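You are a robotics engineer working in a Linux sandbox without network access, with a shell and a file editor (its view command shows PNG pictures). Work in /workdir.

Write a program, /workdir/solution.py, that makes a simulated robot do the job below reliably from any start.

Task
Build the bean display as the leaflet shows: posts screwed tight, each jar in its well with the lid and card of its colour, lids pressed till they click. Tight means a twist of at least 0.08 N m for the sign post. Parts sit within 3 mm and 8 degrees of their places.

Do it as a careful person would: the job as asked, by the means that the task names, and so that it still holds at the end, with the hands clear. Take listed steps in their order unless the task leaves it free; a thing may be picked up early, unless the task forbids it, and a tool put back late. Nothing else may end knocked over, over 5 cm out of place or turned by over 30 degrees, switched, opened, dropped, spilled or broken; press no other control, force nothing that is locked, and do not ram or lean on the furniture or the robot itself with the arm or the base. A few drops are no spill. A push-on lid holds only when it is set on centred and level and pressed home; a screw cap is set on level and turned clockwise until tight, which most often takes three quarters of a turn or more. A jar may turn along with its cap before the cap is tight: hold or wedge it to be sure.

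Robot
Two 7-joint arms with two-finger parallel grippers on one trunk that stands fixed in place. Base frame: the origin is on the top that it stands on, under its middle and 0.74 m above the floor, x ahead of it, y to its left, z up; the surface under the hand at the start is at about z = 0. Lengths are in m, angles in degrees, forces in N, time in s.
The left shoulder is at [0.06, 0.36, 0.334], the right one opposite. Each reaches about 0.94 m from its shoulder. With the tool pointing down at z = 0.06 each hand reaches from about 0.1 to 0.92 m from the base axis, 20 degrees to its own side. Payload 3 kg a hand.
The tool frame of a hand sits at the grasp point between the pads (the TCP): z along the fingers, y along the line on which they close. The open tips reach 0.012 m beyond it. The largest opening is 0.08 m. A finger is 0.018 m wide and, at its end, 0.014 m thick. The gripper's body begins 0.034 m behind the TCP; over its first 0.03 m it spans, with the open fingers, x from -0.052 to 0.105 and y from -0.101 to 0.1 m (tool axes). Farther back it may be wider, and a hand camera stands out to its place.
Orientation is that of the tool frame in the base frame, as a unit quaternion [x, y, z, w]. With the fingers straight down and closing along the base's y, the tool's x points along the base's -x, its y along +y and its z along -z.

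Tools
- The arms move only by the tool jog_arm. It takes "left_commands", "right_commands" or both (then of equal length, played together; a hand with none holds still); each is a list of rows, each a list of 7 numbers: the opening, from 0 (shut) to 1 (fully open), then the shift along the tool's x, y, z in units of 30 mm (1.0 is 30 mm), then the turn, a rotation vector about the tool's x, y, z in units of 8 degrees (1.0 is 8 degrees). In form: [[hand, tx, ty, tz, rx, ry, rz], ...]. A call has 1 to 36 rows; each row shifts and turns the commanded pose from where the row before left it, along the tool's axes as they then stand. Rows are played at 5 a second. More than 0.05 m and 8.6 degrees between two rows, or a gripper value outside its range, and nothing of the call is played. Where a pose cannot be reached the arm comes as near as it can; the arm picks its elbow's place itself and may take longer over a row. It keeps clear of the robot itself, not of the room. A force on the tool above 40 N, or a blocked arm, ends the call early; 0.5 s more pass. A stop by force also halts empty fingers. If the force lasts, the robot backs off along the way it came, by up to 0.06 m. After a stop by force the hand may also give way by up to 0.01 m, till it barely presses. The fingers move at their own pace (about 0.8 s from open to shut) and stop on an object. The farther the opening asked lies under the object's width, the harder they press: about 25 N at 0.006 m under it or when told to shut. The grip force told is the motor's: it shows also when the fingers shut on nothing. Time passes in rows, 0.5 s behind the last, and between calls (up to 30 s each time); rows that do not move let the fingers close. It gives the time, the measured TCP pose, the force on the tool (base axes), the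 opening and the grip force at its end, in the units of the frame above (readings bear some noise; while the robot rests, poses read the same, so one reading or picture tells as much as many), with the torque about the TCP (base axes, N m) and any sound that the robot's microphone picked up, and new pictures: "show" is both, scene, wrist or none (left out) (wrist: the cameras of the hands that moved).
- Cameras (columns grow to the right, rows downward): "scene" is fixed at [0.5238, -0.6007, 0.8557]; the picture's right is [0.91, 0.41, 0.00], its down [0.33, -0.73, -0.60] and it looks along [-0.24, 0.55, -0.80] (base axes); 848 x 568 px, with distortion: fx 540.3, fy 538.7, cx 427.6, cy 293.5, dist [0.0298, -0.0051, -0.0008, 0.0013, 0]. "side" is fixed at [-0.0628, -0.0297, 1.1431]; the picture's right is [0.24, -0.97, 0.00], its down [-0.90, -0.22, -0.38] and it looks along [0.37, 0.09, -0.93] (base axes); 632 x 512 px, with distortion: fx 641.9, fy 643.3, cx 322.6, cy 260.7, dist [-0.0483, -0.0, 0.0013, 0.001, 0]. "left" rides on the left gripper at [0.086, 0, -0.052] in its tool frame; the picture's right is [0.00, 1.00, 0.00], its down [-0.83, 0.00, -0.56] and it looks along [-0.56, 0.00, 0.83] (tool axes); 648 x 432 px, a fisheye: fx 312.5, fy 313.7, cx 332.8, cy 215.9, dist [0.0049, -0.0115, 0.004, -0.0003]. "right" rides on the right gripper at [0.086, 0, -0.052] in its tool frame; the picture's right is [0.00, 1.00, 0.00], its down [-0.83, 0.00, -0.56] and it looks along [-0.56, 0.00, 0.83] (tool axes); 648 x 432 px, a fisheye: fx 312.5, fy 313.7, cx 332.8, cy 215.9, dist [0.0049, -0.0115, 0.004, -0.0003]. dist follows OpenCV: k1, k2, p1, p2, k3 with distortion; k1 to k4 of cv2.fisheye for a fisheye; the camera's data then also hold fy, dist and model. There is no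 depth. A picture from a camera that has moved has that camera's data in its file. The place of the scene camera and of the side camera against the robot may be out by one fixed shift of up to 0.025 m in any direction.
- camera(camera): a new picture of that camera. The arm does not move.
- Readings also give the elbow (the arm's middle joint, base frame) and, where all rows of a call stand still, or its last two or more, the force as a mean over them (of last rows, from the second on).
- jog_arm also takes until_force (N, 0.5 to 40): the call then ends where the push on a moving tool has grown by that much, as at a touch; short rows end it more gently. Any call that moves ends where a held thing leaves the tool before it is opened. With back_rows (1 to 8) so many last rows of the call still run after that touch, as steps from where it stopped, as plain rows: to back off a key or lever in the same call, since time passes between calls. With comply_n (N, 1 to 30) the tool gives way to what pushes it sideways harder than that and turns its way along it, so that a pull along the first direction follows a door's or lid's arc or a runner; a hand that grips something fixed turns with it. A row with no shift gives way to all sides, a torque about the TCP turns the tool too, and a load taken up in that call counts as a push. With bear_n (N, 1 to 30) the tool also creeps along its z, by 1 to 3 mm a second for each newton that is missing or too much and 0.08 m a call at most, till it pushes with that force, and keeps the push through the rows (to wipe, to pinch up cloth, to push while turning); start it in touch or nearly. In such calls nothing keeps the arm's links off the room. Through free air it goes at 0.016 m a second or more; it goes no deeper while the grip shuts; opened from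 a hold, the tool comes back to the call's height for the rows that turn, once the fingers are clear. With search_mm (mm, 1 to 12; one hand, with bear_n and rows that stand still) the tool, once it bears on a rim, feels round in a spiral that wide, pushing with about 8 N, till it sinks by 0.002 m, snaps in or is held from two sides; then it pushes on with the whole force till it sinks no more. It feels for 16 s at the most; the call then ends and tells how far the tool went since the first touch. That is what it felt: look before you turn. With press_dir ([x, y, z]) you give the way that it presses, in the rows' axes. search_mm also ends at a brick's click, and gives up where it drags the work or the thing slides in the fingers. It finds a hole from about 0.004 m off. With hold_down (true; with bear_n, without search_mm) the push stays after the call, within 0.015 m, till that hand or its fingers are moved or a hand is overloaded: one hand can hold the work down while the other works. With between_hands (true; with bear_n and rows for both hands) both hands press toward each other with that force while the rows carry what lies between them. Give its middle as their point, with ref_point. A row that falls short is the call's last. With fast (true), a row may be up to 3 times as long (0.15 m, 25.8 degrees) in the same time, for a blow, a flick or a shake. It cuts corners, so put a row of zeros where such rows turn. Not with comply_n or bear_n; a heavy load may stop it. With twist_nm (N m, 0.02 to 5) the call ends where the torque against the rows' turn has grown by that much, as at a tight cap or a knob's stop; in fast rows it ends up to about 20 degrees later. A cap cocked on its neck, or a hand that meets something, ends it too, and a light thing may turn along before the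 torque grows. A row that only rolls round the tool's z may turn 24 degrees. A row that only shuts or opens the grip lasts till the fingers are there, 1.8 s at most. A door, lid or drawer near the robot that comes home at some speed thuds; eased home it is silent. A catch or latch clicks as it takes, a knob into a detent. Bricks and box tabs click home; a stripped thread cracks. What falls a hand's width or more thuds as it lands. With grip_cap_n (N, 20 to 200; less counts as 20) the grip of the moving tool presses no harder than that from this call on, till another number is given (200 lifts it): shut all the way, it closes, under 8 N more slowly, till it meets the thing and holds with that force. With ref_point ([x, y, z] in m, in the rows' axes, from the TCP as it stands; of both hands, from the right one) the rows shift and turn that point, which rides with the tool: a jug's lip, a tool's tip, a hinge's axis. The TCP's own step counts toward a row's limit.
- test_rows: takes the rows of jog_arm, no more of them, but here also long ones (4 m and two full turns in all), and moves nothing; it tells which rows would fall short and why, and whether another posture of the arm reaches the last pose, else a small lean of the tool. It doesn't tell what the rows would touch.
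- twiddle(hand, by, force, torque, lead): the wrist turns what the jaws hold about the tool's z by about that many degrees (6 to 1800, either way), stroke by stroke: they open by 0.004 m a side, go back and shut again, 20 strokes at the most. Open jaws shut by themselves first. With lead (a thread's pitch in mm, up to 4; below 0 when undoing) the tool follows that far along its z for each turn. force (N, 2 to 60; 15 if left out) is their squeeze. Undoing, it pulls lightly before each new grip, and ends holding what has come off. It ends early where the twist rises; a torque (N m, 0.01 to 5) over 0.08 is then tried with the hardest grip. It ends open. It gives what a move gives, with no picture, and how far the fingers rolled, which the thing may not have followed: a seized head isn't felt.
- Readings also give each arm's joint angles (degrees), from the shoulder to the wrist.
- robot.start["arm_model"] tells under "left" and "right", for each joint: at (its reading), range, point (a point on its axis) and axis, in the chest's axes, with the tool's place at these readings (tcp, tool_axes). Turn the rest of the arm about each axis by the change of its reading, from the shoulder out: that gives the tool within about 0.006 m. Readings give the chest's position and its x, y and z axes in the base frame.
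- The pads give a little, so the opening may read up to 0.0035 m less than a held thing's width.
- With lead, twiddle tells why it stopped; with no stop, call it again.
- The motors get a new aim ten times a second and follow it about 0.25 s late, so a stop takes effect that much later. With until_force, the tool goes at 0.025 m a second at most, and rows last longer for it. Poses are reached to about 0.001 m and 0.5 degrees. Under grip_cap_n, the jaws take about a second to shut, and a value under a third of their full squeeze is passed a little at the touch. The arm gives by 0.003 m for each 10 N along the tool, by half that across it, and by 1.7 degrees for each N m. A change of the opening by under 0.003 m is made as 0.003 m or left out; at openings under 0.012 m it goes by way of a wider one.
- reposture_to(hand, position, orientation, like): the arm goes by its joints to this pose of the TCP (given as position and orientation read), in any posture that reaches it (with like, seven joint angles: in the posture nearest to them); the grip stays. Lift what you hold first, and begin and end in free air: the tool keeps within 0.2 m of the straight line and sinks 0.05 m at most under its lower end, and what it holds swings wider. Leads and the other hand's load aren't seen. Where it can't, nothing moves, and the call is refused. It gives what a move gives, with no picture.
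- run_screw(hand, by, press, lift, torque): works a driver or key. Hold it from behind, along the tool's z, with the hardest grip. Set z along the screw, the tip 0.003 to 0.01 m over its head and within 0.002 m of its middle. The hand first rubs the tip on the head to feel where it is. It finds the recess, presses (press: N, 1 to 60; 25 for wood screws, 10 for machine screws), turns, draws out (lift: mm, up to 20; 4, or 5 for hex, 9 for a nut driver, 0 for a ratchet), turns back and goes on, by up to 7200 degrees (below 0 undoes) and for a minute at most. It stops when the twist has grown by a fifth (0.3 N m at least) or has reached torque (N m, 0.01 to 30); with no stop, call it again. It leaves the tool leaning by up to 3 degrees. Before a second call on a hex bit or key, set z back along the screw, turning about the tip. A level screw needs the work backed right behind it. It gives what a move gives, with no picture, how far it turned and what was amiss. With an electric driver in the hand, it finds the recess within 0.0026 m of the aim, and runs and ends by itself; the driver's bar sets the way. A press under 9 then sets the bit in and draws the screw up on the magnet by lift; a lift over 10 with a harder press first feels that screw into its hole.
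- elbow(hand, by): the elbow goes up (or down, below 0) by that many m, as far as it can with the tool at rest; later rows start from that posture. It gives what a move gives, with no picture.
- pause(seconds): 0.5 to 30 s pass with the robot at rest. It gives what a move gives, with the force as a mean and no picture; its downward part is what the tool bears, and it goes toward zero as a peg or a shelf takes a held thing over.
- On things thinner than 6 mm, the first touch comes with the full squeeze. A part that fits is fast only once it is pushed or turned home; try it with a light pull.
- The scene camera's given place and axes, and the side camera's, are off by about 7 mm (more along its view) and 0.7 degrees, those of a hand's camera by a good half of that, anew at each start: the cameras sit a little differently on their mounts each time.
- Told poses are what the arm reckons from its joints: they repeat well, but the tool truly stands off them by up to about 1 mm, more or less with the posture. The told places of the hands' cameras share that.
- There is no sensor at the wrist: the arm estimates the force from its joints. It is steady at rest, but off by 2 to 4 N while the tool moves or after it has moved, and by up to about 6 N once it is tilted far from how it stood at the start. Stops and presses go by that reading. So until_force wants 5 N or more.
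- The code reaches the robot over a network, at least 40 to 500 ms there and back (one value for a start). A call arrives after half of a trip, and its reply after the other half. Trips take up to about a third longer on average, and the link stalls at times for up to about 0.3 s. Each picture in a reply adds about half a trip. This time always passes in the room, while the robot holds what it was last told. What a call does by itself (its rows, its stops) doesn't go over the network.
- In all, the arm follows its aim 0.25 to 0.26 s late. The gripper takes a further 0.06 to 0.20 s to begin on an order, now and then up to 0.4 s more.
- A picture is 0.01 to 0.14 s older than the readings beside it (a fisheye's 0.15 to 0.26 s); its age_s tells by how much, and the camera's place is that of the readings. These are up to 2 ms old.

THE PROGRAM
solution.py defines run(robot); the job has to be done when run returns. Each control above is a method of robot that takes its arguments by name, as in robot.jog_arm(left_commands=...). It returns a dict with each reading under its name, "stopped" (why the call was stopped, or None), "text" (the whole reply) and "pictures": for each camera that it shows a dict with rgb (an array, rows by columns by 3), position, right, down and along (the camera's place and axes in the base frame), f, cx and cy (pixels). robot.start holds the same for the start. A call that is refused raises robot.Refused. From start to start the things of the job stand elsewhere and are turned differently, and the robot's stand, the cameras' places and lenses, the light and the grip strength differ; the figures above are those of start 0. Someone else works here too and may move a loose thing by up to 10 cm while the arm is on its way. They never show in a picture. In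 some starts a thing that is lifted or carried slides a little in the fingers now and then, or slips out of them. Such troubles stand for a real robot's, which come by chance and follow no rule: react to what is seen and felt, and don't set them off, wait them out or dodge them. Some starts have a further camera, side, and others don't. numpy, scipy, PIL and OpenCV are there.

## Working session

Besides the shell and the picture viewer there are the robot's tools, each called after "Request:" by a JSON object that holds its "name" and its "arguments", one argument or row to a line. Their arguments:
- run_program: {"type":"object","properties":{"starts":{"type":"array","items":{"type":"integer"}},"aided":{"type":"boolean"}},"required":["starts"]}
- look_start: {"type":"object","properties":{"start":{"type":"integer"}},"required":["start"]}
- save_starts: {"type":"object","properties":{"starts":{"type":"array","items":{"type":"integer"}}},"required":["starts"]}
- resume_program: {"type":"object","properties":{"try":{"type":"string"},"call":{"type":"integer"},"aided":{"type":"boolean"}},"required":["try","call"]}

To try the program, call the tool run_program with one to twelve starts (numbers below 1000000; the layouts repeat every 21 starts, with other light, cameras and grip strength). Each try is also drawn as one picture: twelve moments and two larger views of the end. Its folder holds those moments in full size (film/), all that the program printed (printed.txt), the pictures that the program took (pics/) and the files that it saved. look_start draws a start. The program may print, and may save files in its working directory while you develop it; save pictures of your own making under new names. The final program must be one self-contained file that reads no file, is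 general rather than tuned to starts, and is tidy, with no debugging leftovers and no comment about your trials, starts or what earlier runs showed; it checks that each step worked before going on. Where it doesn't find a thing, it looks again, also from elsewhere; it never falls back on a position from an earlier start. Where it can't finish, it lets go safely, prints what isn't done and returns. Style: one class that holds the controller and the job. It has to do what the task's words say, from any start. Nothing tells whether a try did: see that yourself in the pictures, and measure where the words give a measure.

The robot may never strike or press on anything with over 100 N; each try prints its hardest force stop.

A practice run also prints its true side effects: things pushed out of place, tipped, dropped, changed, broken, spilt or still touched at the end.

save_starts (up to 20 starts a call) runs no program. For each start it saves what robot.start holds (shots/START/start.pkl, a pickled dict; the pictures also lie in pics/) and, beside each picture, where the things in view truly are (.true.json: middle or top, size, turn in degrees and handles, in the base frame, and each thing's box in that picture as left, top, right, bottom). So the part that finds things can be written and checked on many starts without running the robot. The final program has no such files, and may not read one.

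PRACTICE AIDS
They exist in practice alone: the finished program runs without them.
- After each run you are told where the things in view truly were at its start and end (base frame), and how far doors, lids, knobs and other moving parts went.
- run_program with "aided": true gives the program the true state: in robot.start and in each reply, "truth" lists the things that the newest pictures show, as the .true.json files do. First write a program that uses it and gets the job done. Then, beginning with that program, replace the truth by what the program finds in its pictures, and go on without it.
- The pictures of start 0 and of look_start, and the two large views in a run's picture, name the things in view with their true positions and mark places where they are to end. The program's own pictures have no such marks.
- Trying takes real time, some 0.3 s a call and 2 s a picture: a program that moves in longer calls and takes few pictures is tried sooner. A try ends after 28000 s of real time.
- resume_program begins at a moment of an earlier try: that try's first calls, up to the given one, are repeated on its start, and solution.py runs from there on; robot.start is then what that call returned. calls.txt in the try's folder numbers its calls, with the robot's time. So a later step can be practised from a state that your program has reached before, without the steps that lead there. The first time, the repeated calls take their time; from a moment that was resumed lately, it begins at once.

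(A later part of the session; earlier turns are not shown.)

```bash
cd /workdir && grep -v -E "confirms|track_base|centred" runs/028_start24/log.txt | tail -n +22 | cut -c1-170 | grep -v -E "^\s+\{" | head -230
```

```text
rack [ 319.8 -462.3    0. ] -5.9 0.0 0.0
-- ckpt 62 == blue lid [ 195.  -381.7    0. ] -> [ 500.  -419.9    0. ] right pitch 52 grip [-0. -7. 17.] cost 10.9 t=108 cpu=27
      #21 take_aim v2 m0.86 c1.21 d[ 0.3  0.  -0.5] r0.5 lean0.6 TRUE[0.1 0.  0.2] t0
   [83] jog_arm right stopped in row 11 (right hand): FORCE [ 496.5 -414.8   16.6] [0.2 1.1 0.5]
   [83] lower True off [-0.  -0.4 -0.4] F [0.2 1.1 0.5] w 0.0514
      #23 seen_in v2 m0.90 c1.24 d[-0.2  0.  -0.3] r0.7 lean0.6 TRUE[0.3 0.1 1. ] t0
   [98] jog_arm left stopped in row 7 (left hand): FORCE [220.6  -8.9  31.2] [ 0.5 -2.6 -1.4]
   [98] DRAG base [ 11.6 -15.4   0. ] [ 0.5 -2.6 -1.4]
      #25 refind_base base m0.99 c0.96 d[0.2 1.8 0. ] r[0.   0.   0.48]
   REFIND BASE [-4.2  2.6  0.1] -1.4838526713209983
   [107] DRAG base [23.2 12.4  0. ] [-4.4 -3.3  0.3]
      #27 refind_base base m0.99 c0.98 d[-1.2  1.6  0. ] r[ 0.    0.   -0.08]
   REFIND BASE [-12.7  -1.    0. ] -2.5758109988116074
-- ckpt 110 == post [261.8 187.6  18. ] -> [278.4  41.   28. ] right pitch 0 grip [  0.   0. 136.] cost 1.0 t=227 cpu=48
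      #30 take_aim v2 m0.92 c1.54 d[-0.3 -0.1  0.6] r0.3 lean0.3 TRUE[ 0.4 -0.  -1.3] t0
   [130] jog_arm right stopped in row 8 (right hand): FORCE [278.7  40.9 166.3] [-0.2  1.   0.7]
   [130] lower True off [-0.1  0.3  3.8] F [-0.2  1.   0.7] w 0.0077
      #32 seen_in v2 m0.92 c1.52 d[-0.5  0.4 -0.1] r0.1 lean0.1 TRUE[-0.1 -0.5 -0.7] t0
   [137] twiddle right the twist at the wrist rose to the torque asked for [278.7  41.4 162.1] [1.7 0.6 0.9]
      #34 finish v2 m0.73 c1.93 d[0.  0.1 0.3] r0.1 lean0.1 TRUE[-0.4 -0.8 -0.3] t0
-- ckpt 144 == post [268.3 127.7  18. ] -> [ 254.4 -287.4   28. ] left pitch 0 grip [  0.   0. 136.] cost 2.1 t=383 cpu=52
      #37 take_aim v2 m0.77 c1.56 d[-0.5  0.5  0.7] r0.2 lean0.2
   [166] jog_arm left stopped in row 10 (left hand): FORCE [ 255.9 -288.1  166.5] [ 0.  -2.2  2.2]
   [166] lower True off [ 0.1 -0.2  3.7] F [ 0.  -2.2  2.2] w 0.0079
      #39 seen_in v2 m0.73 c1.54 d[0.2 0.2 0. ] r0.2 lean0.1
   [171] twiddle left the twist at the wrist rose to the torque asked for [ 255.8 -287.6  163.1] [-0.9 -1.3  1.3]
   [172] twiddle left the twist at the wrist rose to the torque asked for [ 255.8 -287.5  162.9] [-1.6 -2.1  0.1]
      #41 finish v2 m0.93 c2.00 d[ 0.3 -0.4  0.7] r0.2 lean0.2
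-- ckpt 178 == yellow jar [ 8.6 99.2  0. ] -> [ 218.1 -246.    14. ] right pitch 42 grip [ 0.  0. 43.] cost 6.1 t=522 cpu=59
      #45 take_aim v2 m1.00 c1.13 d[-1.1 -3.3 -1.5] r12.4 lean12.2 TRUE[1.  4.3 1.3] t0
      #47 take_aim v2 m0.76 c1.53 d[-0.  -0.6  1. ] r0.1 lean0.1 TRUE[2.2 4.  1.7] t12
   [216] jog_arm right stopped in row 6 (right hand): FORCE [ 219.8 -245.3   70. ] [ 0.9  0.5 -0.1]
   [217] jog_arm right stopped in row 12 (right hand): it sank and bears again, or is held from two sides [ 216.  -252.3   61.1] [2.4 0.8 0.9]
   [219] bear 8 {'search_mm': 3} sank -8.9 went [-3.8 -7.1 -9. ] F [2.5 0.6 0. ]
   [219] lower True off [-3.4 -7.9  2.6] F [2.5 0.6 0. ] w 0.0504
      #49 seen_in v2 m0.90 c1.38 d[ 0.  -0.1  0.2] r0.1 lean1.0 TRUE[1.9 3.5 1.3] t12
   NOT SEEN IN [-3.2 -8.4  2.7]
      #51 take_aim v2 m0.64 c1.58 d[0.1 0.3 0.3] r0.0 lean0.1 TRUE[1.8 3.6 1.5] t12
   [229] jog_arm right stopped in row 6 (right hand): FORCE [ 219.6 -244.7   69.6] [2.4 1.2 0.7]
   [230] jog_arm right stopped in row 12 (right hand): it sank and bears again, or is held from two sides [ 216.3 -252.3   61.1] [1.5 0.6 0.3]
   [232] bear 8 {'search_mm': 3} sank -8.5 went [-3.3 -7.6 -8.5] F [ 1.6  0.7 -0.6]
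   [232] lower False off [-3.  -7.7  3.1] F [ 1.6  0.7 -0.6] w 0.0504
      #53 take_aim v2 m0.66 c1.58 d[-0.1  0.2 -0. ] r0.1 lean0.1 TRUE[2.  3.1 1.1] t12
   [240] jog_arm right stopped in row 6 (right hand): FORCE [ 219.7 -244.7   69.5] [1.5 0.1 0.4]
   [241] jog_arm right stopped in row 12 (right hand): it sank and bears again, or is held from two sides [ 216.8 -252.5   61. ] [1.1 1.1 1.5]
   [243] bear 8 {'search_mm': 3} sank -8.5 went [-3.2 -7.7 -7.7] F [ 1.7  0.6 -0.1]
   [243] lower False off [-3.1 -8.1  3.8] F [ 1.7  0.6 -0.1] w 0.0504
      #55 take_aim v2 m0.69 c1.58 d[0.1 0.1 0.2] r0.1 lean0.1 TRUE[2.2 3.8 0.8] t12
   [251] jog_arm right stopped in row 6 (right hand): FORCE [ 220.  -244.1   69.7] [2.  0.5 0.4]
   [252] jog_arm right stopped in row 12 (right hand): it sank and bears again, or is held from two sides [ 218.3 -253.    60.9] [2.1 1.  0.8]
   [254] bear 8 {'search_mm': 3} sank -8.8 went [-1.7 -9.  -8. ] F [ 1.7  1.1 -0.7]
   [254] lower False off [-1.6 -8.8  3.9] F [ 1.7  1.1 -0.7] w 0.0504
   STOW
      #57 take_aim v2 m0.94 c0.69 d[2.1 3.3 0.6] r12.3 lean12.3 TRUE[ 1.2 -0.8  0.5] t12
      #59 take_aim v2 m1.00 c0.92 d[-0.1 -0.7 -0.2] r0.1 lean0.2 TRUE[0.9 0.1 0.5] t0
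   [292] jog_arm right stopped in row 13 (right hand): FORCE [  6.2 100.4  43.2] [2.6 0.9 0.8]
   [292] lower True off [-0.4  0.5 -0.6] F [2.6 0.9 0.8] w 0.0504
      #61 seen_in v2 m0.91 c0.91 d[ 0.2 -0.2  0.2] r0.1 lean0.2 TRUE[0.6 0.1 0.6] t0
   CARRY_OUT FAILED
-- ckpt 296 == yellow jar [  5.7 100.6   0. ] -> [ 219.1 -245.9   14. ] right pitch 52 grip [-0. -0. 49.] cost 7.7 t=778 cpu=71
   [302] REFUSED reposture_to it found no way there; nothing moved left [ 50.9 -32.4  15.9  61.3  18.2 112.2  28.7] [0.01 0.1  0.9 ] from [ 58.5 -52.2  32.6  94.8  23.1 1
   TRAVEL FAILED right () [ 68.  43.  40. 103. -32. 100.   4.] from [ 76.  25.  11. 122.  24.  69.  27.] mate [ 59. -20.   0.  70.   1.  85.  -1.]
   RELOCATE yellow jar
   FOUND [ 0.7 -0.3  0. ] lean 0.0 0.82
   CARRY_OUT FAILED
-- ckpt 327 == yellow jar [  6.4 100.4   0. ] -> [ 219.1 -245.9   14. ] right pitch -42 grip [ 0.  0. 49.] cost 8.2 t=844 cpu=82
      #68 take_aim v2 m0.95 c1.50 d[ 0.1 -0.2 -0.6] r0.1 lean0.1 TRUE[-0.2 -0.3  0.7] t0
   [348] jog_arm right stopped in row 13 (right hand): FORCE [ 220.6 -245.7   63.2] [1.8 0.8 0.3]
   [348] lower True off [ 0.   0.2 -0.2] F [1.8 0.8 0.3] w 0.0494
      #70 seen_in v2 m0.89 c1.00 d[-0.2 -0.4 -0.5] r0.2 lean0.1 TRUE[-0.4 -0.5  0.7] t0
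      #72 finish v2 m0.95 c2.00 d[-0.3 -0.5 -0.5] r0.2 lean0.1 TRUE[-0.3  0.   0.5] t0
-- ckpt 354 == blue jar [ 32.3 211.4   0. ] -> [ 226.  -162.7   14. ] right pitch -30 grip [-0. -0. 43.] cost 3.7 t=896 cpu=86
      #75 take_aim v2 m0.93 c1.68 d[ 0.2 -0.6 -0.8] r0.1 lean0.0 TRUE[-0.2  0.3  0.8] t0
   [379] jog_arm right stopped in row 13 (right hand): FORCE [ 225.7 -161.3   57.3] [2.3 1.4 0.5]
   [379] lower True off [-0.2 -0.  -0.5] F [2.3 1.4 0.5] w 0.0509
      #77 seen_in v2 m0.59 c1.18 d[-0.2 -0.2 -0.2] r0.0 lean0.1 TRUE[-0.4 -0.   0.7] t0
      #79 finish v2 m0.71 c2.00 d[-0.3 -0.2 -0.8] r0.1 lean0.1 TRUE[-0.8 -0.4  0.8] t0
-- ckpt 385 == green jar [178.5 256.7   0. ] -> [231.5 -78.5  14. ] right pitch -15 grip [ 0.  0. 43.] cost 1.7 t=955 cpu=89
      #82 take_aim v2 m0.92 c1.79 d[-0.4 -0.5 -0.4] r0.2 lean0.2 TRUE[-0.2  0.4  0.6] t0
   [408] lower True off [ 0.7  1.  -0.6] F [1.3 1.1 3.1] w 0.0509
      #84 seen_in v2 m0.94 c1.70 d[-0.2 -0.6 -0. ] r0.6 lean0.5 TRUE[-0.   1.2  0.7] t0
      #86 finish v2 m0.93 c2.00 d[ 0.6  0.9 -0.5] r0.5 lean0.5 TRUE[-0.2  0.6  0.5] t0
-- ckpt 414 == red jar [387.5  48.9   0. ] -> [236.1   5.3  14. ] right pitch 0 grip [ 0.  0. 43.] cost 1.3 t=1007 cpu=92
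      #89 take_aim v2 m0.89 c1.76 d[ 0.2 -0.2 -0.8] r0.2 lean0.1 TRUE[-0.3 -0.   0.7] t0
   [435] jog_arm right stopped in row 13 (right hand): FORCE [236.3   5.4  56.6] [1.3 0.2 0.3]
   [435] lower True off [ 0.3  0.7 -0.9] F [1.3 0.2 0.3] w 0.0509
      #91 seen_in v2 m0.98 c1.49 d[-0.   0.1  0.4] r0.3 lean0.2 TRUE[-0.5 -0.6  0.5] t0
      #93 finish v2 m0.95 c2.00 d[ 0.1 -0.4 -0.6] r0.4 lean0.4 TRUE[-0.4 -0.7  0.6] t0
-- ckpt 441 == red lid [ 198.2 -505.9    0. ] -> [236.3   5.1  66. ] right pitch 42 grip [ 0.   0.  17.4] cost 6.0 t=1056 cpu=98
      #96 take_aim v2 m0.64 c1.64 d[ 1.3 -0.2 -6. ] r3.1 lean3.4 TRUE[-0.1  0.2  0.2] t1
      #98 take_aim v2 m0.55 c1.61 d[-0.   0.2  0.3] r0.4 lean0.3 TRUE[0.1 0.2 0.3] t3
   [470] jog_arm right stopped in row 11 (right hand): FORCE [236.8   4.7  90.8] [1.6 0.1 1. ]
   [470] lower True off [-0.3  0.5  1.3] F [1.6 0.1 1. ] w 0.0506
      #100 seen_in v2 m0.70 c1.61 d[0.6 0.1 0.3] r1.4 lean1.2 TRUE[-0.4  0.1 -0.2] t1
   [473] heard snap
   [475] bear 30 {} sank -6.0 went [ 0.1 -0.6 -6.2] F [ 1.6  1.6 -0.7]
      #102 finish v2 m0.65 c1.96 d[ 0.8 -1.3  0.3] r0.5 lean0.4 TRUE[ 0.3 -0.2  0.2] t0
-- ckpt 479 == blue lid [ 500.  -419.9    0. ] -> [ 225.2 -162.2   66. ] right pitch 30 grip [ 0.   0.  17.4] cost 3.9 t=1130 cpu=105
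      #105 take_aim v2 m0.74 c1.48 d[-0.3  0.7 -0.2] r0.7 lean0.7 TRUE[ 0.4 -0.2  0.6] t0
   [503] jog_arm right stopped in row 11 (right hand): FORCE [ 227.7 -161.9   85.1] [0.8 0.4 0.7]
   [503] lower True off [0.8 0.7 0.9] F [0.8 0.4 0.7] w 0.0514
      #107 seen_in v2 m0.64 c1.16 d[ 0.3  0.2 -0.5] r0.2 lean0.3 TRUE[ 0.4 -0.3  0.8] t1
   [506] heard snap
   [508] bear 30 {} sank -8.1 went [ 0.2 -0.3 -7.7] F [ 1.1  1.4 -0.7]
      #109 finish v2 m0.68 c2.00 d[ 0.5 -1.1 -0.1] r0.7 lean0.6 TRUE[-0.  -0.2  0.6] t0
-- ckpt 512 == yellow lid [ 375.5 -328.7    0. ] -> [ 220.2 -245.5   66. ] left pitch 15 grip [-0.  -0.  16.4] cost 3.8 t=1191 cpu=109
      #112 take_aim v2 m0.59 c1.54 d[-0.5  1.1 -0.5] r0.6 lean0.5 TRUE[ 1.1 -0.6  0.4] t0
   [536] jog_arm left stopped in row 7 (left hand): FORCE [ 220.9 -248.1   90.9] [-1.1 -1.5 -0.6]
   [537] jog_arm left stopped in row 12 (left hand): it sank and bears again, or is held from two sides [ 221.5 -246.8   83.6] [-0.9  0.3  1.7]
   [539] bear 8 {'search_mm': 3} sank -7.3 went [ 0.7  1.4 -6.5] F [-1.  -0.1  0. ]
   [539] lower True off [0.1 0.9 1.8] F [-1.  -0.1  0. ] w 0.0514
      #114 seen_in v2 m0.80 c1.09 d[ 0.  0. -0.] r0.1 lean0.4 TRUE[ 1.1 -0.3  0.7] t0
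   [542] heard snap
   [544] bear 30 {} sank -7.0 went [-0.4 -1.4 -6.9] F [-0.4 -3.1  5.9]
      #116 finish v2 m0.78 c1.91 d[ 0.3 -1.4 -0.4] r1.1 lean1.1 TRUE[0.7 0.  0.9] t0
-- ckpt 548 == green lid [378.9 -38.5   0. ] -> [230.4 -76.9  66. ] left pitch 15 grip [-0.  -0.  16.4] cost 3.3 t=1262 cpu=116
      #119 take_aim v2 m0.89 c1.43 d[ 0.8  0.2 -0.3] r0.9 lean0.9 TRUE[-0.  -0.3  0. ] t0
   [566] SHORT left by [ 0.3 -0.5  3.3] [ 0.05  0.35 -0.02] at [231.1 -77.5  84.1] q [ 59.7  18.6   6.9 134.3   9.   39.7  25.3] | []
   [566] lower True off [ 0.3 -0.5  1.3] F [-0.8 -1.8  5.9] w 0.0509
   [568] SHORT left by [ 0.1 -0.4  3.3] [ 0.01  0.24 -0.03] at [230.9 -77.4  84.1] q [ 59.7  18.5   6.9 134.4   9.1  39.6  25.3] | []
      #121 seen_in v2 m0.92 c1.29 d[-0.2 -0.4 -0.1] r0.6 lean0.9 TRUE[ 0.1 -0.8  0.3] t1
   [569] heard snap
   [571] bear 30 {} sank -1.5 went [-0.7  0.4 -1.7] F [ 0.4 -3.9  1.5]
      #123 finish v2 m0.86 c1.89 d[-0.7  1.2 -0.2] r0.7 lean0.7 TRUE[ 0.9 -0.3  0.7] t0
-- ckpt 575 == red card [ 287.8 -499.4    5. ] -> [185.2   9.1  14. ] right pitch -15 grip [ -0. -22.  44.] cost 8.0 t=1314 cpu=124
   TRAVEL FAILED left (True,) [ 83.  19.  47. 152. -57.  93.  74.] from [ 19. -35.   0.  95.   0.  85.   0.] mate [ 61.   4.  22. 162.  71.  -0. -75.]
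      #126 take_aim v2 m0.77 c1.12 d[-0.2 -0.3 -0. ] r0.2 lean0.1 TRUE[ 0.2  0.1 -0.5] t0
   [603] lower True off [-0.2  0.4  7.3] F [1.3 0.7 0.3] w 0.0031
      #128 seen_in v2 m0.78 c0.68 d[-0.2 -0.3 -1.1] r0.2 lean0.3 TRUE[0.2 0.1 0.7] t0
      #130 finish v2 m0.80 c1.76 d[-0.2  0.1 -0.2] r0.3 lean0.3 TRUE[0.2 0.2 0.2] t0
-- ckpt 609 == green card [ 296.  -419.4    5. ] -> [179.4 -75.2  14. ] left pitch 0 grip [  0. -22.  49.] cost 7.0 t=1393 cpu=141
      #133 take_aim v2 m0.82 c1.27 d[-0.2 -0.4  0.5] r0.4 lean0.4 TRUE[-0.   0.1 -0.7] t0
   [638] lower True off [ 0.1 -0.5  7.6] F [-0.6 -1.8  0.6] w 0.0031
      #135 seen_in v2 m0.85 c0.98 d[-0.5 -0.3  6. ] r0.3 lean0.2 TRUE[ 0.5  0.4 -6.6] t1
   NOT SEEN IN [-0.1 -0.7 13.6]
   STOW
      #137 take_aim v2 m0.98 c1.30 d[-0.4  0.9 -7.6] r3.9 lean3.7 TRUE[-0.4  0.1 -0.5] t2
      #139 take_aim v2 m0.93 c1.32 d[ 0.2 -0.1 -0.1] r0.1 lean0.0 TRUE[-0.1  0.1 -1.2] t1
   [661] lower True off [-0.  -0.6  7.2] F [-1.1 -2.   1.1] w 0.0031
      #141 seen_in v2 m0.95 c0.50 d[ 0.  -0.1 -0.3] r0.1 lean0.1 TRUE[-0.8 -0.  -0.7] t1
   CARRY_OUT FAILED
-- ckpt 665 == green card [ 296.8 -420.5    5. ] -> [179.5 -74.8  14. ] left pitch 30 grip [ 0. 22. 44.] cost 6.8 t=1508 cpu=157
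      #144 take_aim v2 m0.83 c1.57 d[ 0.2  0.1 -0.1] r0.2 lean0.1 TRUE[0.1 0.8 0.1] t0
   [691] lower True off [ 0.8 -0.8  7.9] F [ 0.  -3.   1.1] w 0.0031
      #146 seen_in v2 m0.98 c1.32 d[-0.   0.3  0.8] r0.3 lean0.2 TRUE[ 0.1 -0.2 -0.6] t0
      #148 finish v2 m0.82 c2.00 d[ 0.5 -0.8  0.1] r0.6 lean0.4 TRUE[-0.5  0.  -0.1] t0
-- ckpt 697 == blue card [ 343.6 -505.     5. ] -> [ 174.7 -159.    14. ] right pitch 30 grip [ 0. 22. 44.] cost 6.1 t=1569 cpu=162
   TRAVEL FAILED left (True,) [136.  40. -12. 100. -34. 103.  49.] from [ 19. -35.   0.  95.   0.  85.  -0.] mate [ 72.  -4.  -5. 163. -13.  50.  -8.]
   TRAVEL FAILED left (True,) [ 120.   21.   10.  132.  -82.   80. -105.] from [ 19. -35.   0.  95.   0.  85.  -0.] mate [ 72.  -4.  -5. 163. -13.  50.  -8.]
      #151 take_aim v2 m0.82 c1.59 d[-0.8 -0.4  1.2] r0.1 lean0.1 TRUE[ 0.7 -0.2 -0.8] t0
   [723] lower True off [ 0.2 -0.4  7.7] F [ 1.   0.7 -0.2] w 0.0031
      #153 seen_in v2 m0.89 c1.14 d[ 0.3  0.7 -0.5] r1.9 lean1.8 TRUE[ 0.4 -1.3 -0.2] t0
      #155 finish v2 m0.93 c1.82 d[ 0.3 -0.6  0.5] r0.2 lean0.2 TRUE[ 0.2  0.2 -0.5] t0
-- ckpt 729 == yellow card [ 351.9 -425.3    5. ] -> [ 169.1 -242.4   14. ] left pitch -15 grip [ -0. -22.  49.] cost 5.4 t=1636 cpu=174
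      #158 take_aim v2 m0.90 c1.18 d[ 0.6 -0.3  0.3] r0.3 lean0.4 TRUE[-0.4  0.1 -0.6] t0
   [753] lower True off [-0.1  0.8  7.6] F [-1.8 -1.1 -0.1] w 0.0031
      #160 seen_in v2 m0.79 c0.45 d[ 0.1  0.3 -3.2] r0.6 lean0.8 TRUE[-0.7  0.   2.6] t0
      #162 finish v2 m0.87 c1.58 d[-0.2  0.8 -2.9] r0.7 lean0.7 TRUE[-0.6 -0.4  2.9] t0
-- ckpt 759 == sign [ 314.  -122.9    0. ] -> [ 268.7 -122.6  123. ] left pitch 0 grip [ 0.  10.  49.5] cost 5.6 t=1703 cpu=189
      #165 take_aim v2 m0.80 c0.88 d[0.4 0.3 0.4] r0.2 lean0.1 TRUE[-1.  -1.1 -0.8] t0
   [778] jog_arm left stopped in row 34 (left hand): FORCE [ 267.8 -133.6  172. ] [ 0.2 -2.   0.8]
   [778] lower True off [ 0.7 -0.   0.5] F [ 0.2 -2.   0.8] w 0.0175
      #167 seen_in v2 m0.84 c1.04 d[ 0.2 -0.7  0. ] r0.1 lean0.1 TRUE[0.  0.1 0. ] t0
      #169 finish v2 m0.69 c1.51 d[-0.1 -0.4  0.2] r0.7 lean0.6 TRUE[ 0.1 -0.3  0.3] t0
-- ckpt 784 == finial [280.9 348.8   0. ] -> [278.3  42.4 168. ] right pitch 0 grip [ 0.   0.  15.5] cost 2.5 t=1756 cpu=204
      #172 take_aim v2 m0.88 c1.26 d[-0.4  0.3 -1.4] r0.2 lean0.3 TRUE[0.3 0.1 0.1] t0
   [806] jog_arm right stopped in row 13 (right hand): FORCE [278.8  42.2 184.6] [ 1.2  0.3 -0.3]
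   [806] lower True off [0.2 0.5 0.1] F [ 1.2  0.3 -0.3] w 0.019
      #174 seen_in v2 m0.88 c1.24 d[ 0.2 -0.  -0. ] r0.1 lean0.2 TRUE[ 0.4 -0.7 -0.1] t0
      #176 finish v2 m0.87 c2.00 d[0.4 0.7 0.1] r0.2 lean0.2 TRUE[ 0.3  0.1 -0.1] t0
-- ckpt 812 == finial [ 93.3 -81.6   0. ] -> [ 257.1 -287.1  168. ] left pitch 15 grip [-0.  -0.  16.4] cost 5.2 t=1817 cpu=208
      #179 take_aim v2 m0.91 c1.10 d[-0.6  1.2 -0.3] r0.6 lean0.5 TRUE[ 0.4 -1.  -0. ] t0
   [838] lower True off [-0.   0.3  0.1] F [-0.7 -1.6  4. ] w 0.019
      #181 seen_in v2 m0.86 c1.05 d[-0.2  0.1 -0.4] r0.2 lean0.2 TRUE[ 0.9 -0.7  0.3] t1
      #183 finish v2 m0.73 c2.00 d[0.1 0.2 0.1] r0.2 lean0.2 TRUE[ 0.6 -0.3 -0.1] t0
-- ckpt end DONE
```

```bash
cd /workdir && cat dev/p2_vision.py
```

```text
# ---------------------------------------------------------------------------------------- outlines
# An outline has a row for each sample of an edge: its point, the way out of its face, that face's
# normal and the next face's. The edge shows where only the first of the two faces is seen.

def edge(paint, point, outward, own, other):
    return paint, np.hstack(np.broadcast_arrays(*np.atleast_2d(point, outward, own, other)))


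def round_edges(profile, count=36, x=0.0, y=0.0):
    """The edges of a turned shape; each of its corners (radius, height) names the paint from there on."""
    corners = np.array([corner[:2] for corner in profile])
    paints = [corner[2] for corner in profile]
    along = unit(np.diff(corners, axis=0))
    normals = along[:, ::-1] * [1, -1]
    angles, half_step, axis = np.arange(count) * 360 / count, 180 / count, np.array([x, y, 0])

    def ring(v, turn=0.0):
        return spin(UP, angles + turn) @ [v[0], 0, v[1]]

    edges = []
    for i, paint in enumerate(paints[:-1]):
        for corner, j, sign in ((i, i - 1, -1), (i + 1, i + 1, 1)):
            if paint and corners[corner, 0] > 0:
                other = normals[j] if 0 <= j < len(normals) and paints[j] == paint else -normals[i]
                edges.append(edge(paint, axis + ring(corners[corner]), ring(sign * along[i]),
                                  ring(normals[i]), ring(other)))
        samples = int(np.ceil(abs(corners[i + 1, 1] - corners[i, 1]) / 0.004)) if paint else 0
        for share in (np.arange(samples) + 0.5) / max(samples, 1):
            point = axis + ring(corners[i] + share * (corners[i + 1] - corners[i]))
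            edges += [edge(paint, point, ring([1, 0], sign * 90), ring(normals[i], -sign * half_step),
                           ring(normals[i], sign * half_step)) for sign in (-1, 1)]
    return edges


def rim_points(half, way, spacing):
    """Points along the side of a rectangle that lies in the given direction."""
    along = half * (1 - np.abs(way))
    count = int(np.clip(2 * np.linalg.norm(along) / spacing, 3, 30))
    return half * way + along * (1.7 * (np.arange(count)[:, None] + 0.5) / count - 0.85)


def box_edges(paint, half, spacing=0.005):
    half, ways = np.array(half), np.vstack([np.eye(3), -np.eye(3)])
    return [edge(paint, half * (UP + own) + rim_points(half * (1 - np.abs(own)), way, spacing), way, own, way)
            for own in ways for way in ways if own @ way == 0]


def hollow_edges(x, y, z, radius, count, deep=True):
    """The rim of a hole; of a shallow one only the part behind which its shaded wall is seen."""
    radial = spin(UP, np.arange(count) * 360 / count) @ EX
    return [edge("shade", [x, y, z] + radius * radial, -radial, UP, -UP if deep else radial + 0.12 * UP)]


def base_edges():
    edges = box_edges("wood", [*BASE_HALF, BASE_TOP / 2], 0.01)
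    for way in (EX, EY, -EX, -EY):
        edges.append(edge("shade", BASE_TOP * UP + rim_points(np.r_[BASE_HALF, 0], way, 0.01),
                          way, UP, 0.1 * UP - way))
        edges += [edge("shade", [SLOT_X, y, BASE_TOP] + rim_points(np.r_[SLOT_HALF, 0], way, 0.008), -way, UP, -UP)
                  for y in STATIONS]
    for y in STATIONS:
        edges += hollow_edges(WELL_X, y, BASE_TOP, WELL_RADIUS, 36, deep=False)
    return edges + [rim for y in (HOLE_Y, -HOLE_Y) for rim in hollow_edges(HOLE_X, y, BASE_TOP, HOLE_RADIUS, 10)]


def outline_of(edges):
    rows = np.vstack([rows for _, rows in edges])
    point, outward, own, other = np.split(rows, 4, axis=1)
    return Record(point=point, tangent=unit(np.cross(own, outward)), own=own, other=other,
                  paint=np.concatenate([[paint] * len(rows) for paint, rows in edges]))


DOME = [(FINIAL_RADIUS * np.cos(a), FINIAL_HEIGHT + FINIAL_RADIUS * (np.sin(a) - 1), "brass")
        for a in np.radians([0, 15, 30, 45, 60, 75])]
PIN_PROFILE = [(PIN_RADIUS, WOOD, "brass"), (PIN_RADIUS, WOOD + PIN - CHAMFER, "brass"),
               (PIN_RADIUS - CHAMFER, WOOD + PIN, "brass"), (0, WOOD + PIN, None)]
# The paint "own" stands for a thing's own colour.
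OUTLINES = {kind: outline_of(edges) for kind, edges in {
    "base": base_edges(),
    "post": [rim for rim in round_edges([(WOOD_RADIUS, 0, "timber"), (WOOD_RADIUS, WOOD, None)], 20)
             if rim[1][0, 2] != WOOD] + round_edges(PIN_PROFILE, 32),
    "pin": round_edges([(PIN_RADIUS, WOOD + 2 * SIGN_HALF[2], "brass"), *PIN_PROFILE[1:]], 24),
    "jar": round_edges([(JAR_RADIUS, LABEL[0], "own"), (JAR_RADIUS, LABEL[1], None)], 48),
    "lid": round_edges([(LID_RADIUS, 0, "own"), (LID_RADIUS, LID_HEIGHT, "own"), (0, LID_HEIGHT, None)], 48),
    "finial": round_edges([(0, 0, "brass"), (FINIAL_RADIUS, 0, "brass"), *DOME, (0, FINIAL_HEIGHT, None)], 24),
    "card": box_edges("own", CARD_HALF, 0.004),
    "sign": box_edges("dark", SIGN_HALF) + [rim for y in (HOLE_Y, -HOLE_Y) for rim in
                                            hollow_edges(0, y, 2 * SIGN_HALF[2], SIGN_HOLE_RADIUS, 16)],
    "disc": round_edges([(DISC_RADIUS, 0, "own"), (0, 0, None)], 24),
}.items()}
# A label's colour fades where the cosine at which it is seen is under this.
GLARE = {"jar": 0.25}
# For each paint: the middle and half width of its hue, and its least saturation.
PAINTS = {"red": (358, 13, 0.40), "green": (125, 43, 0.20), "blue": (219, 20, 0.35),
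          "yellow": (44, 11, 0.50), "brass": (42, 11, 0.45), "wood": (20, 13, 0.17), "timber": (20, 15, 0.15)}
# These paints are told from what lies behind them by being darker.
DARKER = ("dark", "timber")


# ---------------------------------------------------------------------------------------- pictures

def project(view, points):
    q = (points - view.p) @ view.R
    radius = np.hypot(q[..., 0], q[..., 1]) + 1e-12
    angle = np.arctan2(radius, q[..., 2])
    return q[..., :2] * (angle * np.polyval(view.lens, angle ** 2) / radius)[..., None] * view.focal + view.centre


def on_level(view, pixels, z):
    """Where the rays through pixels meet the height z."""
    flat = (pixels - view.centre) / view.focal
    angle = radius = np.linalg.norm(flat, axis=-1, keepdims=True)
    for _ in range(5):
        angle = radius / np.polyval(view.lens, angle ** 2)
    rays = np.concatenate([unit(flat) * np.sin(angle), np.cos(angle)], -1) @ view.R.T
    return view.p + rays * (z - view.p[2]) / np.minimum(rays[..., 2:], -0.05)


def sample(image, pixels):
    return cv2.remap(image, pixels.astype(np.float32), None, cv2.INTER_LINEAR)


def ramp(value, low, high):
    return np.clip((value - low) / (high - low), 0, 1)


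def paint_map(view, paint):
    """How much each pixel looks like a paint, from 0 to 1."""
    if paint not in view.maps:
        if not view.maps:
            view.maps["hsv"] = cv2.split(cv2.cvtColor(cv2.GaussianBlur(view.rgb, (0, 0), 0.7), cv2.COLOR_RGB2HSV))
        hue, saturation, value = view.maps["hsv"]
        if paint == "dark":
            around = cv2.medianBlur(np.minimum(value[::4, ::4], 255).astype(np.uint8), 51)
            likeness = ramp(value / (cv2.resize(around, value.shape[::-1]) + 1.0), 0.85, 0.4) * ramp(saturation, 0.42, 0.3)
        else:
            middle, width, least = PAINTS[paint]
            likeness = (ramp(np.abs((hue - middle + 180) % 360 - 180), width + 3, width - 3)
                        * ramp(saturation, 0.75 * least, 1.25 * least) * ramp(value, 8, 16))
        view.maps[paint] = likeness.astype(np.float32)
    return view.maps[paint]


def hidden(eye, points, solids):
    """Which points lie behind one of the solids."""
    blocked = np.zeros(len(points), bool)
    if not solids:
        return blocked
    turns, half = np.array([s.R for s in solids]), np.array([s.half for s in solids])[:, None]
    origin = (eye - np.array([s.centre for s in solids]))[:, None] @ turns
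    ray = (points - eye) @ turns + 1e-9
    ends = (np.array([-half, half]) - origin) / ray
    enter, leave = ends.min(0).max(-1), ends.max(0).min(-1)
    square = (ray[..., :2] ** 2).sum(-1)
    nearest = -(origin * ray)[..., :2].sum(-1) / square
    rounding = np.array([s.rounding for s in solids])[:, None]
    reach = np.hypot(half[..., 0] - rounding, half[..., 1] - rounding) + rounding
    inside = (reach ** 2 - ((origin + nearest[..., None] * ray)[..., :2] ** 2).sum(-1)) / square
    chord = np.sqrt(np.maximum(inside, 0))
    enter, leave = np.maximum(enter, nearest - chord), np.minimum(leave, nearest + chord)
    return ((enter < leave) & (leave > 0) & (enter < 1 - 0.002 / np.linalg.norm(ray, axis=-1))).any(0)


def hand_solids(width):
    """What the gripper hides from its own camera, in the tool frame."""
    return [solid([0, 0, -0.07], [0.033, 0.11, 0.037])] + [piece for side in (-1, 1) for piece in (
        solid([0, side * (width / 2 + 0.008), 0.003], [0.0105, 0.009, 0.0105]),
        solid([0, side * (width / 2 + 0.015), -0.021], [0.012, 0.015, 0.016]))]


# What else of it the other hand's camera cannot see through.
HAND_FITTINGS = [solid([-0.042, 0, -0.061], [0.013, 0.018, 0.02]), solid([0.072, 0, -0.068], [0.04, 0.016, 0.025]),
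                 cylinder(0.047, -0.17, -0.1)]


def in_frame(view, pixels, margin=4):
    size = np.array(view.rgb.shape[1::-1])
    return (((pixels > margin) & (pixels < size - 1 - margin)).all(-1)
            & (np.linalg.norm(pixels - view.centre, axis=-1) < view.focal[0] - margin))


def showing(view, thing, solids):
    """Which samples of a thing's outline a view shows, and how many it would if nothing were in the way."""
    outline = OUTLINES[thing.kind]
    toward = unit((view.p - thing.p) @ thing.R - outline.point)
    rows = np.flatnonzero(((outline.own * toward).sum(1) > GLARE.get(thing.kind, 0))
                          & ((outline.other * toward).sum(1) <= 0) & (outline.point[:, 2] >= thing.sunk))
    points = outline.point[rows] @ thing.R.T + thing.p
    return rows[in_frame(view, project(view, points)) & ~hidden(view.p, points, view.solids + solids)], len(rows)


def find_edges(view, thing, rows, reach):
    """How far from the outline's samples, in pixels, the picture has their edges, and how surely."""
    outline = OUTLINES[thing.kind]
    points = outline.point[rows] @ thing.R.T + thing.p
    pixels = project(view, points)
    slopes = (project(view, points[:, None] + 1e-4 * np.eye(3)) - pixels[:, None]) / 1e-4
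    along = unit(np.einsum("ni,nij->nj", outline.tangent[rows] @ thing.R.T, slopes))
    across = along[:, ::-1] * [-1, 1]
    steps = np.arange(-2 * np.ceil(reach) - 6, 2 * np.ceil(reach) + 7) / 2
    line = pixels[:, None] + steps[:, None] * across[:, None]
    profile = sum(sample(view.rgb, line + shift * along[:, None]) for shift in (-0.7, 0, 0.7)) / 3
    change = 2 * gaussian_filter1d(profile, 1.6, axis=1, order=1)
    strength = np.linalg.norm(change, axis=2)
    brightening = change.sum(2) / (profile.sum(2) + 30)
    fitting = ramp(-brightening, 0.01, 0.06)
    for paint in set(outline.paint[rows]) - {"shade"}:
        these = outline.paint[rows] == paint
        likeness = sample(paint_map(view, thing.colour if paint == "own" else paint), line[these])
        inside, outside = np.roll(likeness, 3, 1), np.roll(likeness, -5, 1)
        fitting[these] = (ramp(inside, 0.1, 0.4) * ramp(brightening[these], 0.01, 0.06) if paint in DARKER
                          else ramp(inside - outside, 0.05, 0.6))
    peak = (strength >= np.roll(strength, 1, 1)) & (strength > np.roll(strength, -1, 1)) & (np.abs(steps) <= reach)
    fitting *= peak * ramp(strength, 2, 5)
    best = (fitting * np.sqrt(strength) * np.exp(-(steps / reach) ** 2)).argmax(1).clip(1, len(steps) - 2)
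    before, at, after = (strength[np.arange(len(rows)), best + shift] for shift in (-1, 0, 1))
    offset = steps[best] + np.clip(0.25 * (before - after) / np.minimum(before - 2 * at + after, -1e-6), -0.5, 0.5)
    pull = np.einsum("nij,nj->ni", slopes, across)
    return offset, fitting[np.arange(len(rows)), best], np.c_[pull, np.radians(np.cross(points - thing.p, pull))]


def fit(views, thing, freedom, error, solids):
    """A copy of a thing that may be off by some error, moved so that its outline lies on the pictures' edges.

    Each row of freedom is a likely shift and turn. The copy's match is the share of its outline that
    was found, and its cover how many whole outlines were in sight.
    """
    thing = altered(thing)
    moved = np.zeros(len(freedom))
    widest = [max(4.0, error * view.focal[0] / np.linalg.norm(thing.p - view.p)) for view in views]
    for reaches in np.geomspace(widest, 2, 4 + (max(widest) > 12)):
        shown = [(view, *showing(view, thing, solids)) for view in views]
        found = [(*find_edges(view, thing, rows, reach), np.full(len(rows), reach))
                 for (view, rows, _), reach in zip(shown, reaches) if len(rows) > 5]
        if not found:
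            return altered(thing, match=0.0, cover=0.0)
        offset, sure, pull, reach = (np.concatenate(column) for column in zip(*found))
        pull, step = pull @ freedom.T, np.zeros(len(freedom))
        for share in (0.6, 0.4, 0.25, 0.2):
            weight = sure / (1 + ((offset - pull @ step) / share / reach) ** 2) / (reach / 2) ** 2
            step = np.linalg.solve((pull.T * weight) @ pull + np.eye(len(freedom)), pull.T @ (weight * offset) - moved)
        moved += step
        thing.p, thing.R = thing.p + step @ freedom[:, :3], turn_matrix(step @ freedom[:, 3:]) @ thing.R
        thing.match = np.mean(sure * ramp(np.abs(offset - pull @ step), 2.2, 1.0))
        thing.cover = sum(len(rows) / max(whole, 1) for _, rows, whole in shown)
    return thing


def certainty(thing):
    return thing.match * thing.cover / (thing.cover + 0.3)


def free(*spreads):
    """The freedom of a pose whose six parts may be off by so much."""
    return np.diag(spreads)[np.flatnonzero(spreads)]


# ----------------------------------------------------------------------------------------- finding

def mounted(view, mount):
    """Puts a view where its camera truly is: off the told place by the mount's shift and turn."""
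    view.p, view.R = view.told_p + view.told_R @ mount[:3], view.told_R @ turn_matrix(mount[3:])
    return view


def find_bar(views, kind, paint, half, height):
    """The long flat-topped thing whose top best fills with a paint while its surroundings don't."""
    cell = 0.004
    grid = [0.0, -0.75, height] + cell * np.moveaxis(np.mgrid[:165, :375, :1], 0, -1)[:, :, 0]
    total, count = np.log(0.1), 1.0
    for view in views:
        pixels = project(view, grid)
        seen = in_frame(view, pixels) & (np.linalg.norm(grid - view.p, axis=-1) < 0.6)
        seen[seen] = ~hidden(view.p, grid[seen], view.solids[:5])
        total, count = total + seen * np.log(0.1 + sample(paint_map(view, paint), pixels)), count + seen
    likeness = np.exp(total / count).astype(np.float32)
    offsets = cell * np.moveaxis(np.mgrid[-55:56, -55:56], 0, -1)
    best = (-np.inf,)
    for yaw in range(-40, 41, 2):
        local = np.abs(offsets @ spin(UP, yaw)[:2, :2])
        inner, outer = (local < half).all(-1), (local < np.add(half, 0.02)).all(-1)
        kernel = inner / inner.sum() - 0.5 * (outer & ~inner) / (outer & ~inner).sum()
        _, score, _, (column, row) = cv2.minMaxLoc(cv2.filter2D(likeness, -1, kernel, borderType=cv2.BORDER_CONSTANT))
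        best = max(best, (score, yaw, row, column))
    return part(kind, grid[best[2], best[3]] * [1, 1, 0], spin(UP, best[1]))


def solve_mount(views, sightings):
    """The camera's mount, and the base's pose, that best explain where the views showed the base."""
    def misfit(x):
        top, R = x[6:9] + BASE_TOP * UP, spin(UP, x[9])
        errors = [x[:3] / 0.008, x[3:6] / 0.8, [x[8] / 0.0007]]
        for view, seen in zip(views, sightings):
            turn = view.told_R @ turn_matrix(x[3:6]) @ view.R.T
            place = view.told_p + view.told_R @ x[:3] + turn @ (seen.p + BASE_TOP * seen.R[:, 2] - view.p)
            errors += [(place - top) / 0.0005, turn_vector(turn @ seen.R @ R.T) / [0.15, 0.3, 0.08]]
        return np.concatenate(errors)

    guess = np.r_[np.zeros(6), sightings[0].p, heading(sightings[0].R)]
    x = least_squares(misfit, guess, x_scale=[0.005] * 3 + [1] * 3 + [0.005] * 3 + [1], loss="soft_l1").x
    return x[:6], x[6:9], spin(UP, x[9])


# How each kind is spotted: its paint, the height of the paint's middle, the paint's least and greatest
# area, and the height at which the kind stands.
SPOTS = {"jar": ("own", 0.03, 1e-4, 3e-3, 0.0), "lid": ("own", 0.011, 7e-4, 4e-3, 0.0),
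         "card": ("own", 0.033, 8e-5, 4e-3, RACK_FLOOR), "finial": ("brass", 0.014, 1.2e-4, 1e-3, 0.0),
         "post": ("brass", 0.148, 3e-5, 9e-4, HOLDER_TOP), "disc": ("own", DISC_HEIGHT, 1e-4, 9e-4, DISC_HEIGHT)}
# For the kinds that are looked for lying, too: the height of the axis, and where on it the paint's middle is.
FALLEN = {"post": (WOOD_RADIUS, WOOD + PIN / 2), "finial": (FINIAL_RADIUS, 0.012), "card": CARD_HALF[::2]}


def sliding(thing, spread):
    """The freedom of a thing on the table."""
    turns = thing.kind in ("card", "sign", "base") or thing.kind in FALLEN and lean(thing.R) > 45
    return free(spread, spread, 0, 0, 0, 1000 * spread * turns)


def spot(view, kind, colour, solids, fallen):
    """All that may be a thing of this kind and colour in one view, standing or also lying."""
    paint, height, least, greatest, floor = SPOTS[kind]
    mask = paint_map(view, colour if paint == "own" else paint) > 0.5
    _, _, blobs, middles = cv2.connectedComponentsWithStats(mask.astype(np.uint8))
    found = []
    for area, pixel in zip(blobs[1:, cv2.CC_STAT_AREA], middles[1:]):
        for lying in (False, True) if fallen and kind in FALLEN else (False,):
            p = on_level(view, pixel, FALLEN[kind][0] if lying else height)
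            away = np.linalg.norm(p - view.p)
            if not (least < area * (away / view.focal[0]) ** 2 < greatest and away < 0.62 and -0.06 < p[0] < 0.7):
                continue
            if lying:
                guesses = [altered(part(kind, p - FALLEN[kind][1] * R[:, 2], R, colour), sunk=0.0)
                           for R in spin(UP, range(0, 360, 20)) @ spin(EY, 90)]
            else:
                p = np.r_[p[:2] + (kind == "jar") * 0.7 * JAR_RADIUS * unit((p - view.p)[:2]), floor]
                guesses = [part(kind, p, spin(EY, LEAFLET_LEAN - 90) if kind == "disc" else np.eye(3), colour)]
            fits = sorted((fit([view], guess, sliding(guess, 0.015), 0.014, solids) for guess in guesses), key=certainty)
            found += [thing for thing in fits[-3:] if thing.match > 0.45 and thing.cover > 0.4]
    return found


def search(views, kind, colour, solids, fallen=False):
    """The places of a kind and colour that the views agree on, the surest first."""
    if kind == "sign":
        rough = find_bar(views, "sign", "dark", SIGN_HALF[:2], 2 * SIGN_HALF[2])
        spotted = [part("sign", rough.p + shift * rough.R[:, 0], rough.R) for shift in (0, 0.009, -0.009, 0.018, -0.018)]
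    else:
        spotted = [thing for view in views for thing in spot(view, kind, colour, solids, fallen)]
    tried, found = [], []
    for thing in sorted(spotted, key=certainty, reverse=True):
        if all(np.linalg.norm(thing.p - other.p) > 0.005 for other in tried + found) and len(found) < 8 + 8 * fallen:
            tried.append(thing)
            near = sorted(views, key=lambda view: np.linalg.norm(view.p - thing.p))[:12]
            near = [view for view in near if np.linalg.norm(view.p - thing.p) < 0.6] or near
            found.append(fit(near, thing, sliding(thing, 0.005), 0.005, solids))
    found.sort(key=certainty, reverse=True)
    return [t for i, t in enumerate(found) if all(np.linalg.norm(t.p - other.p) > 0.018 for other in found[:i])]
```

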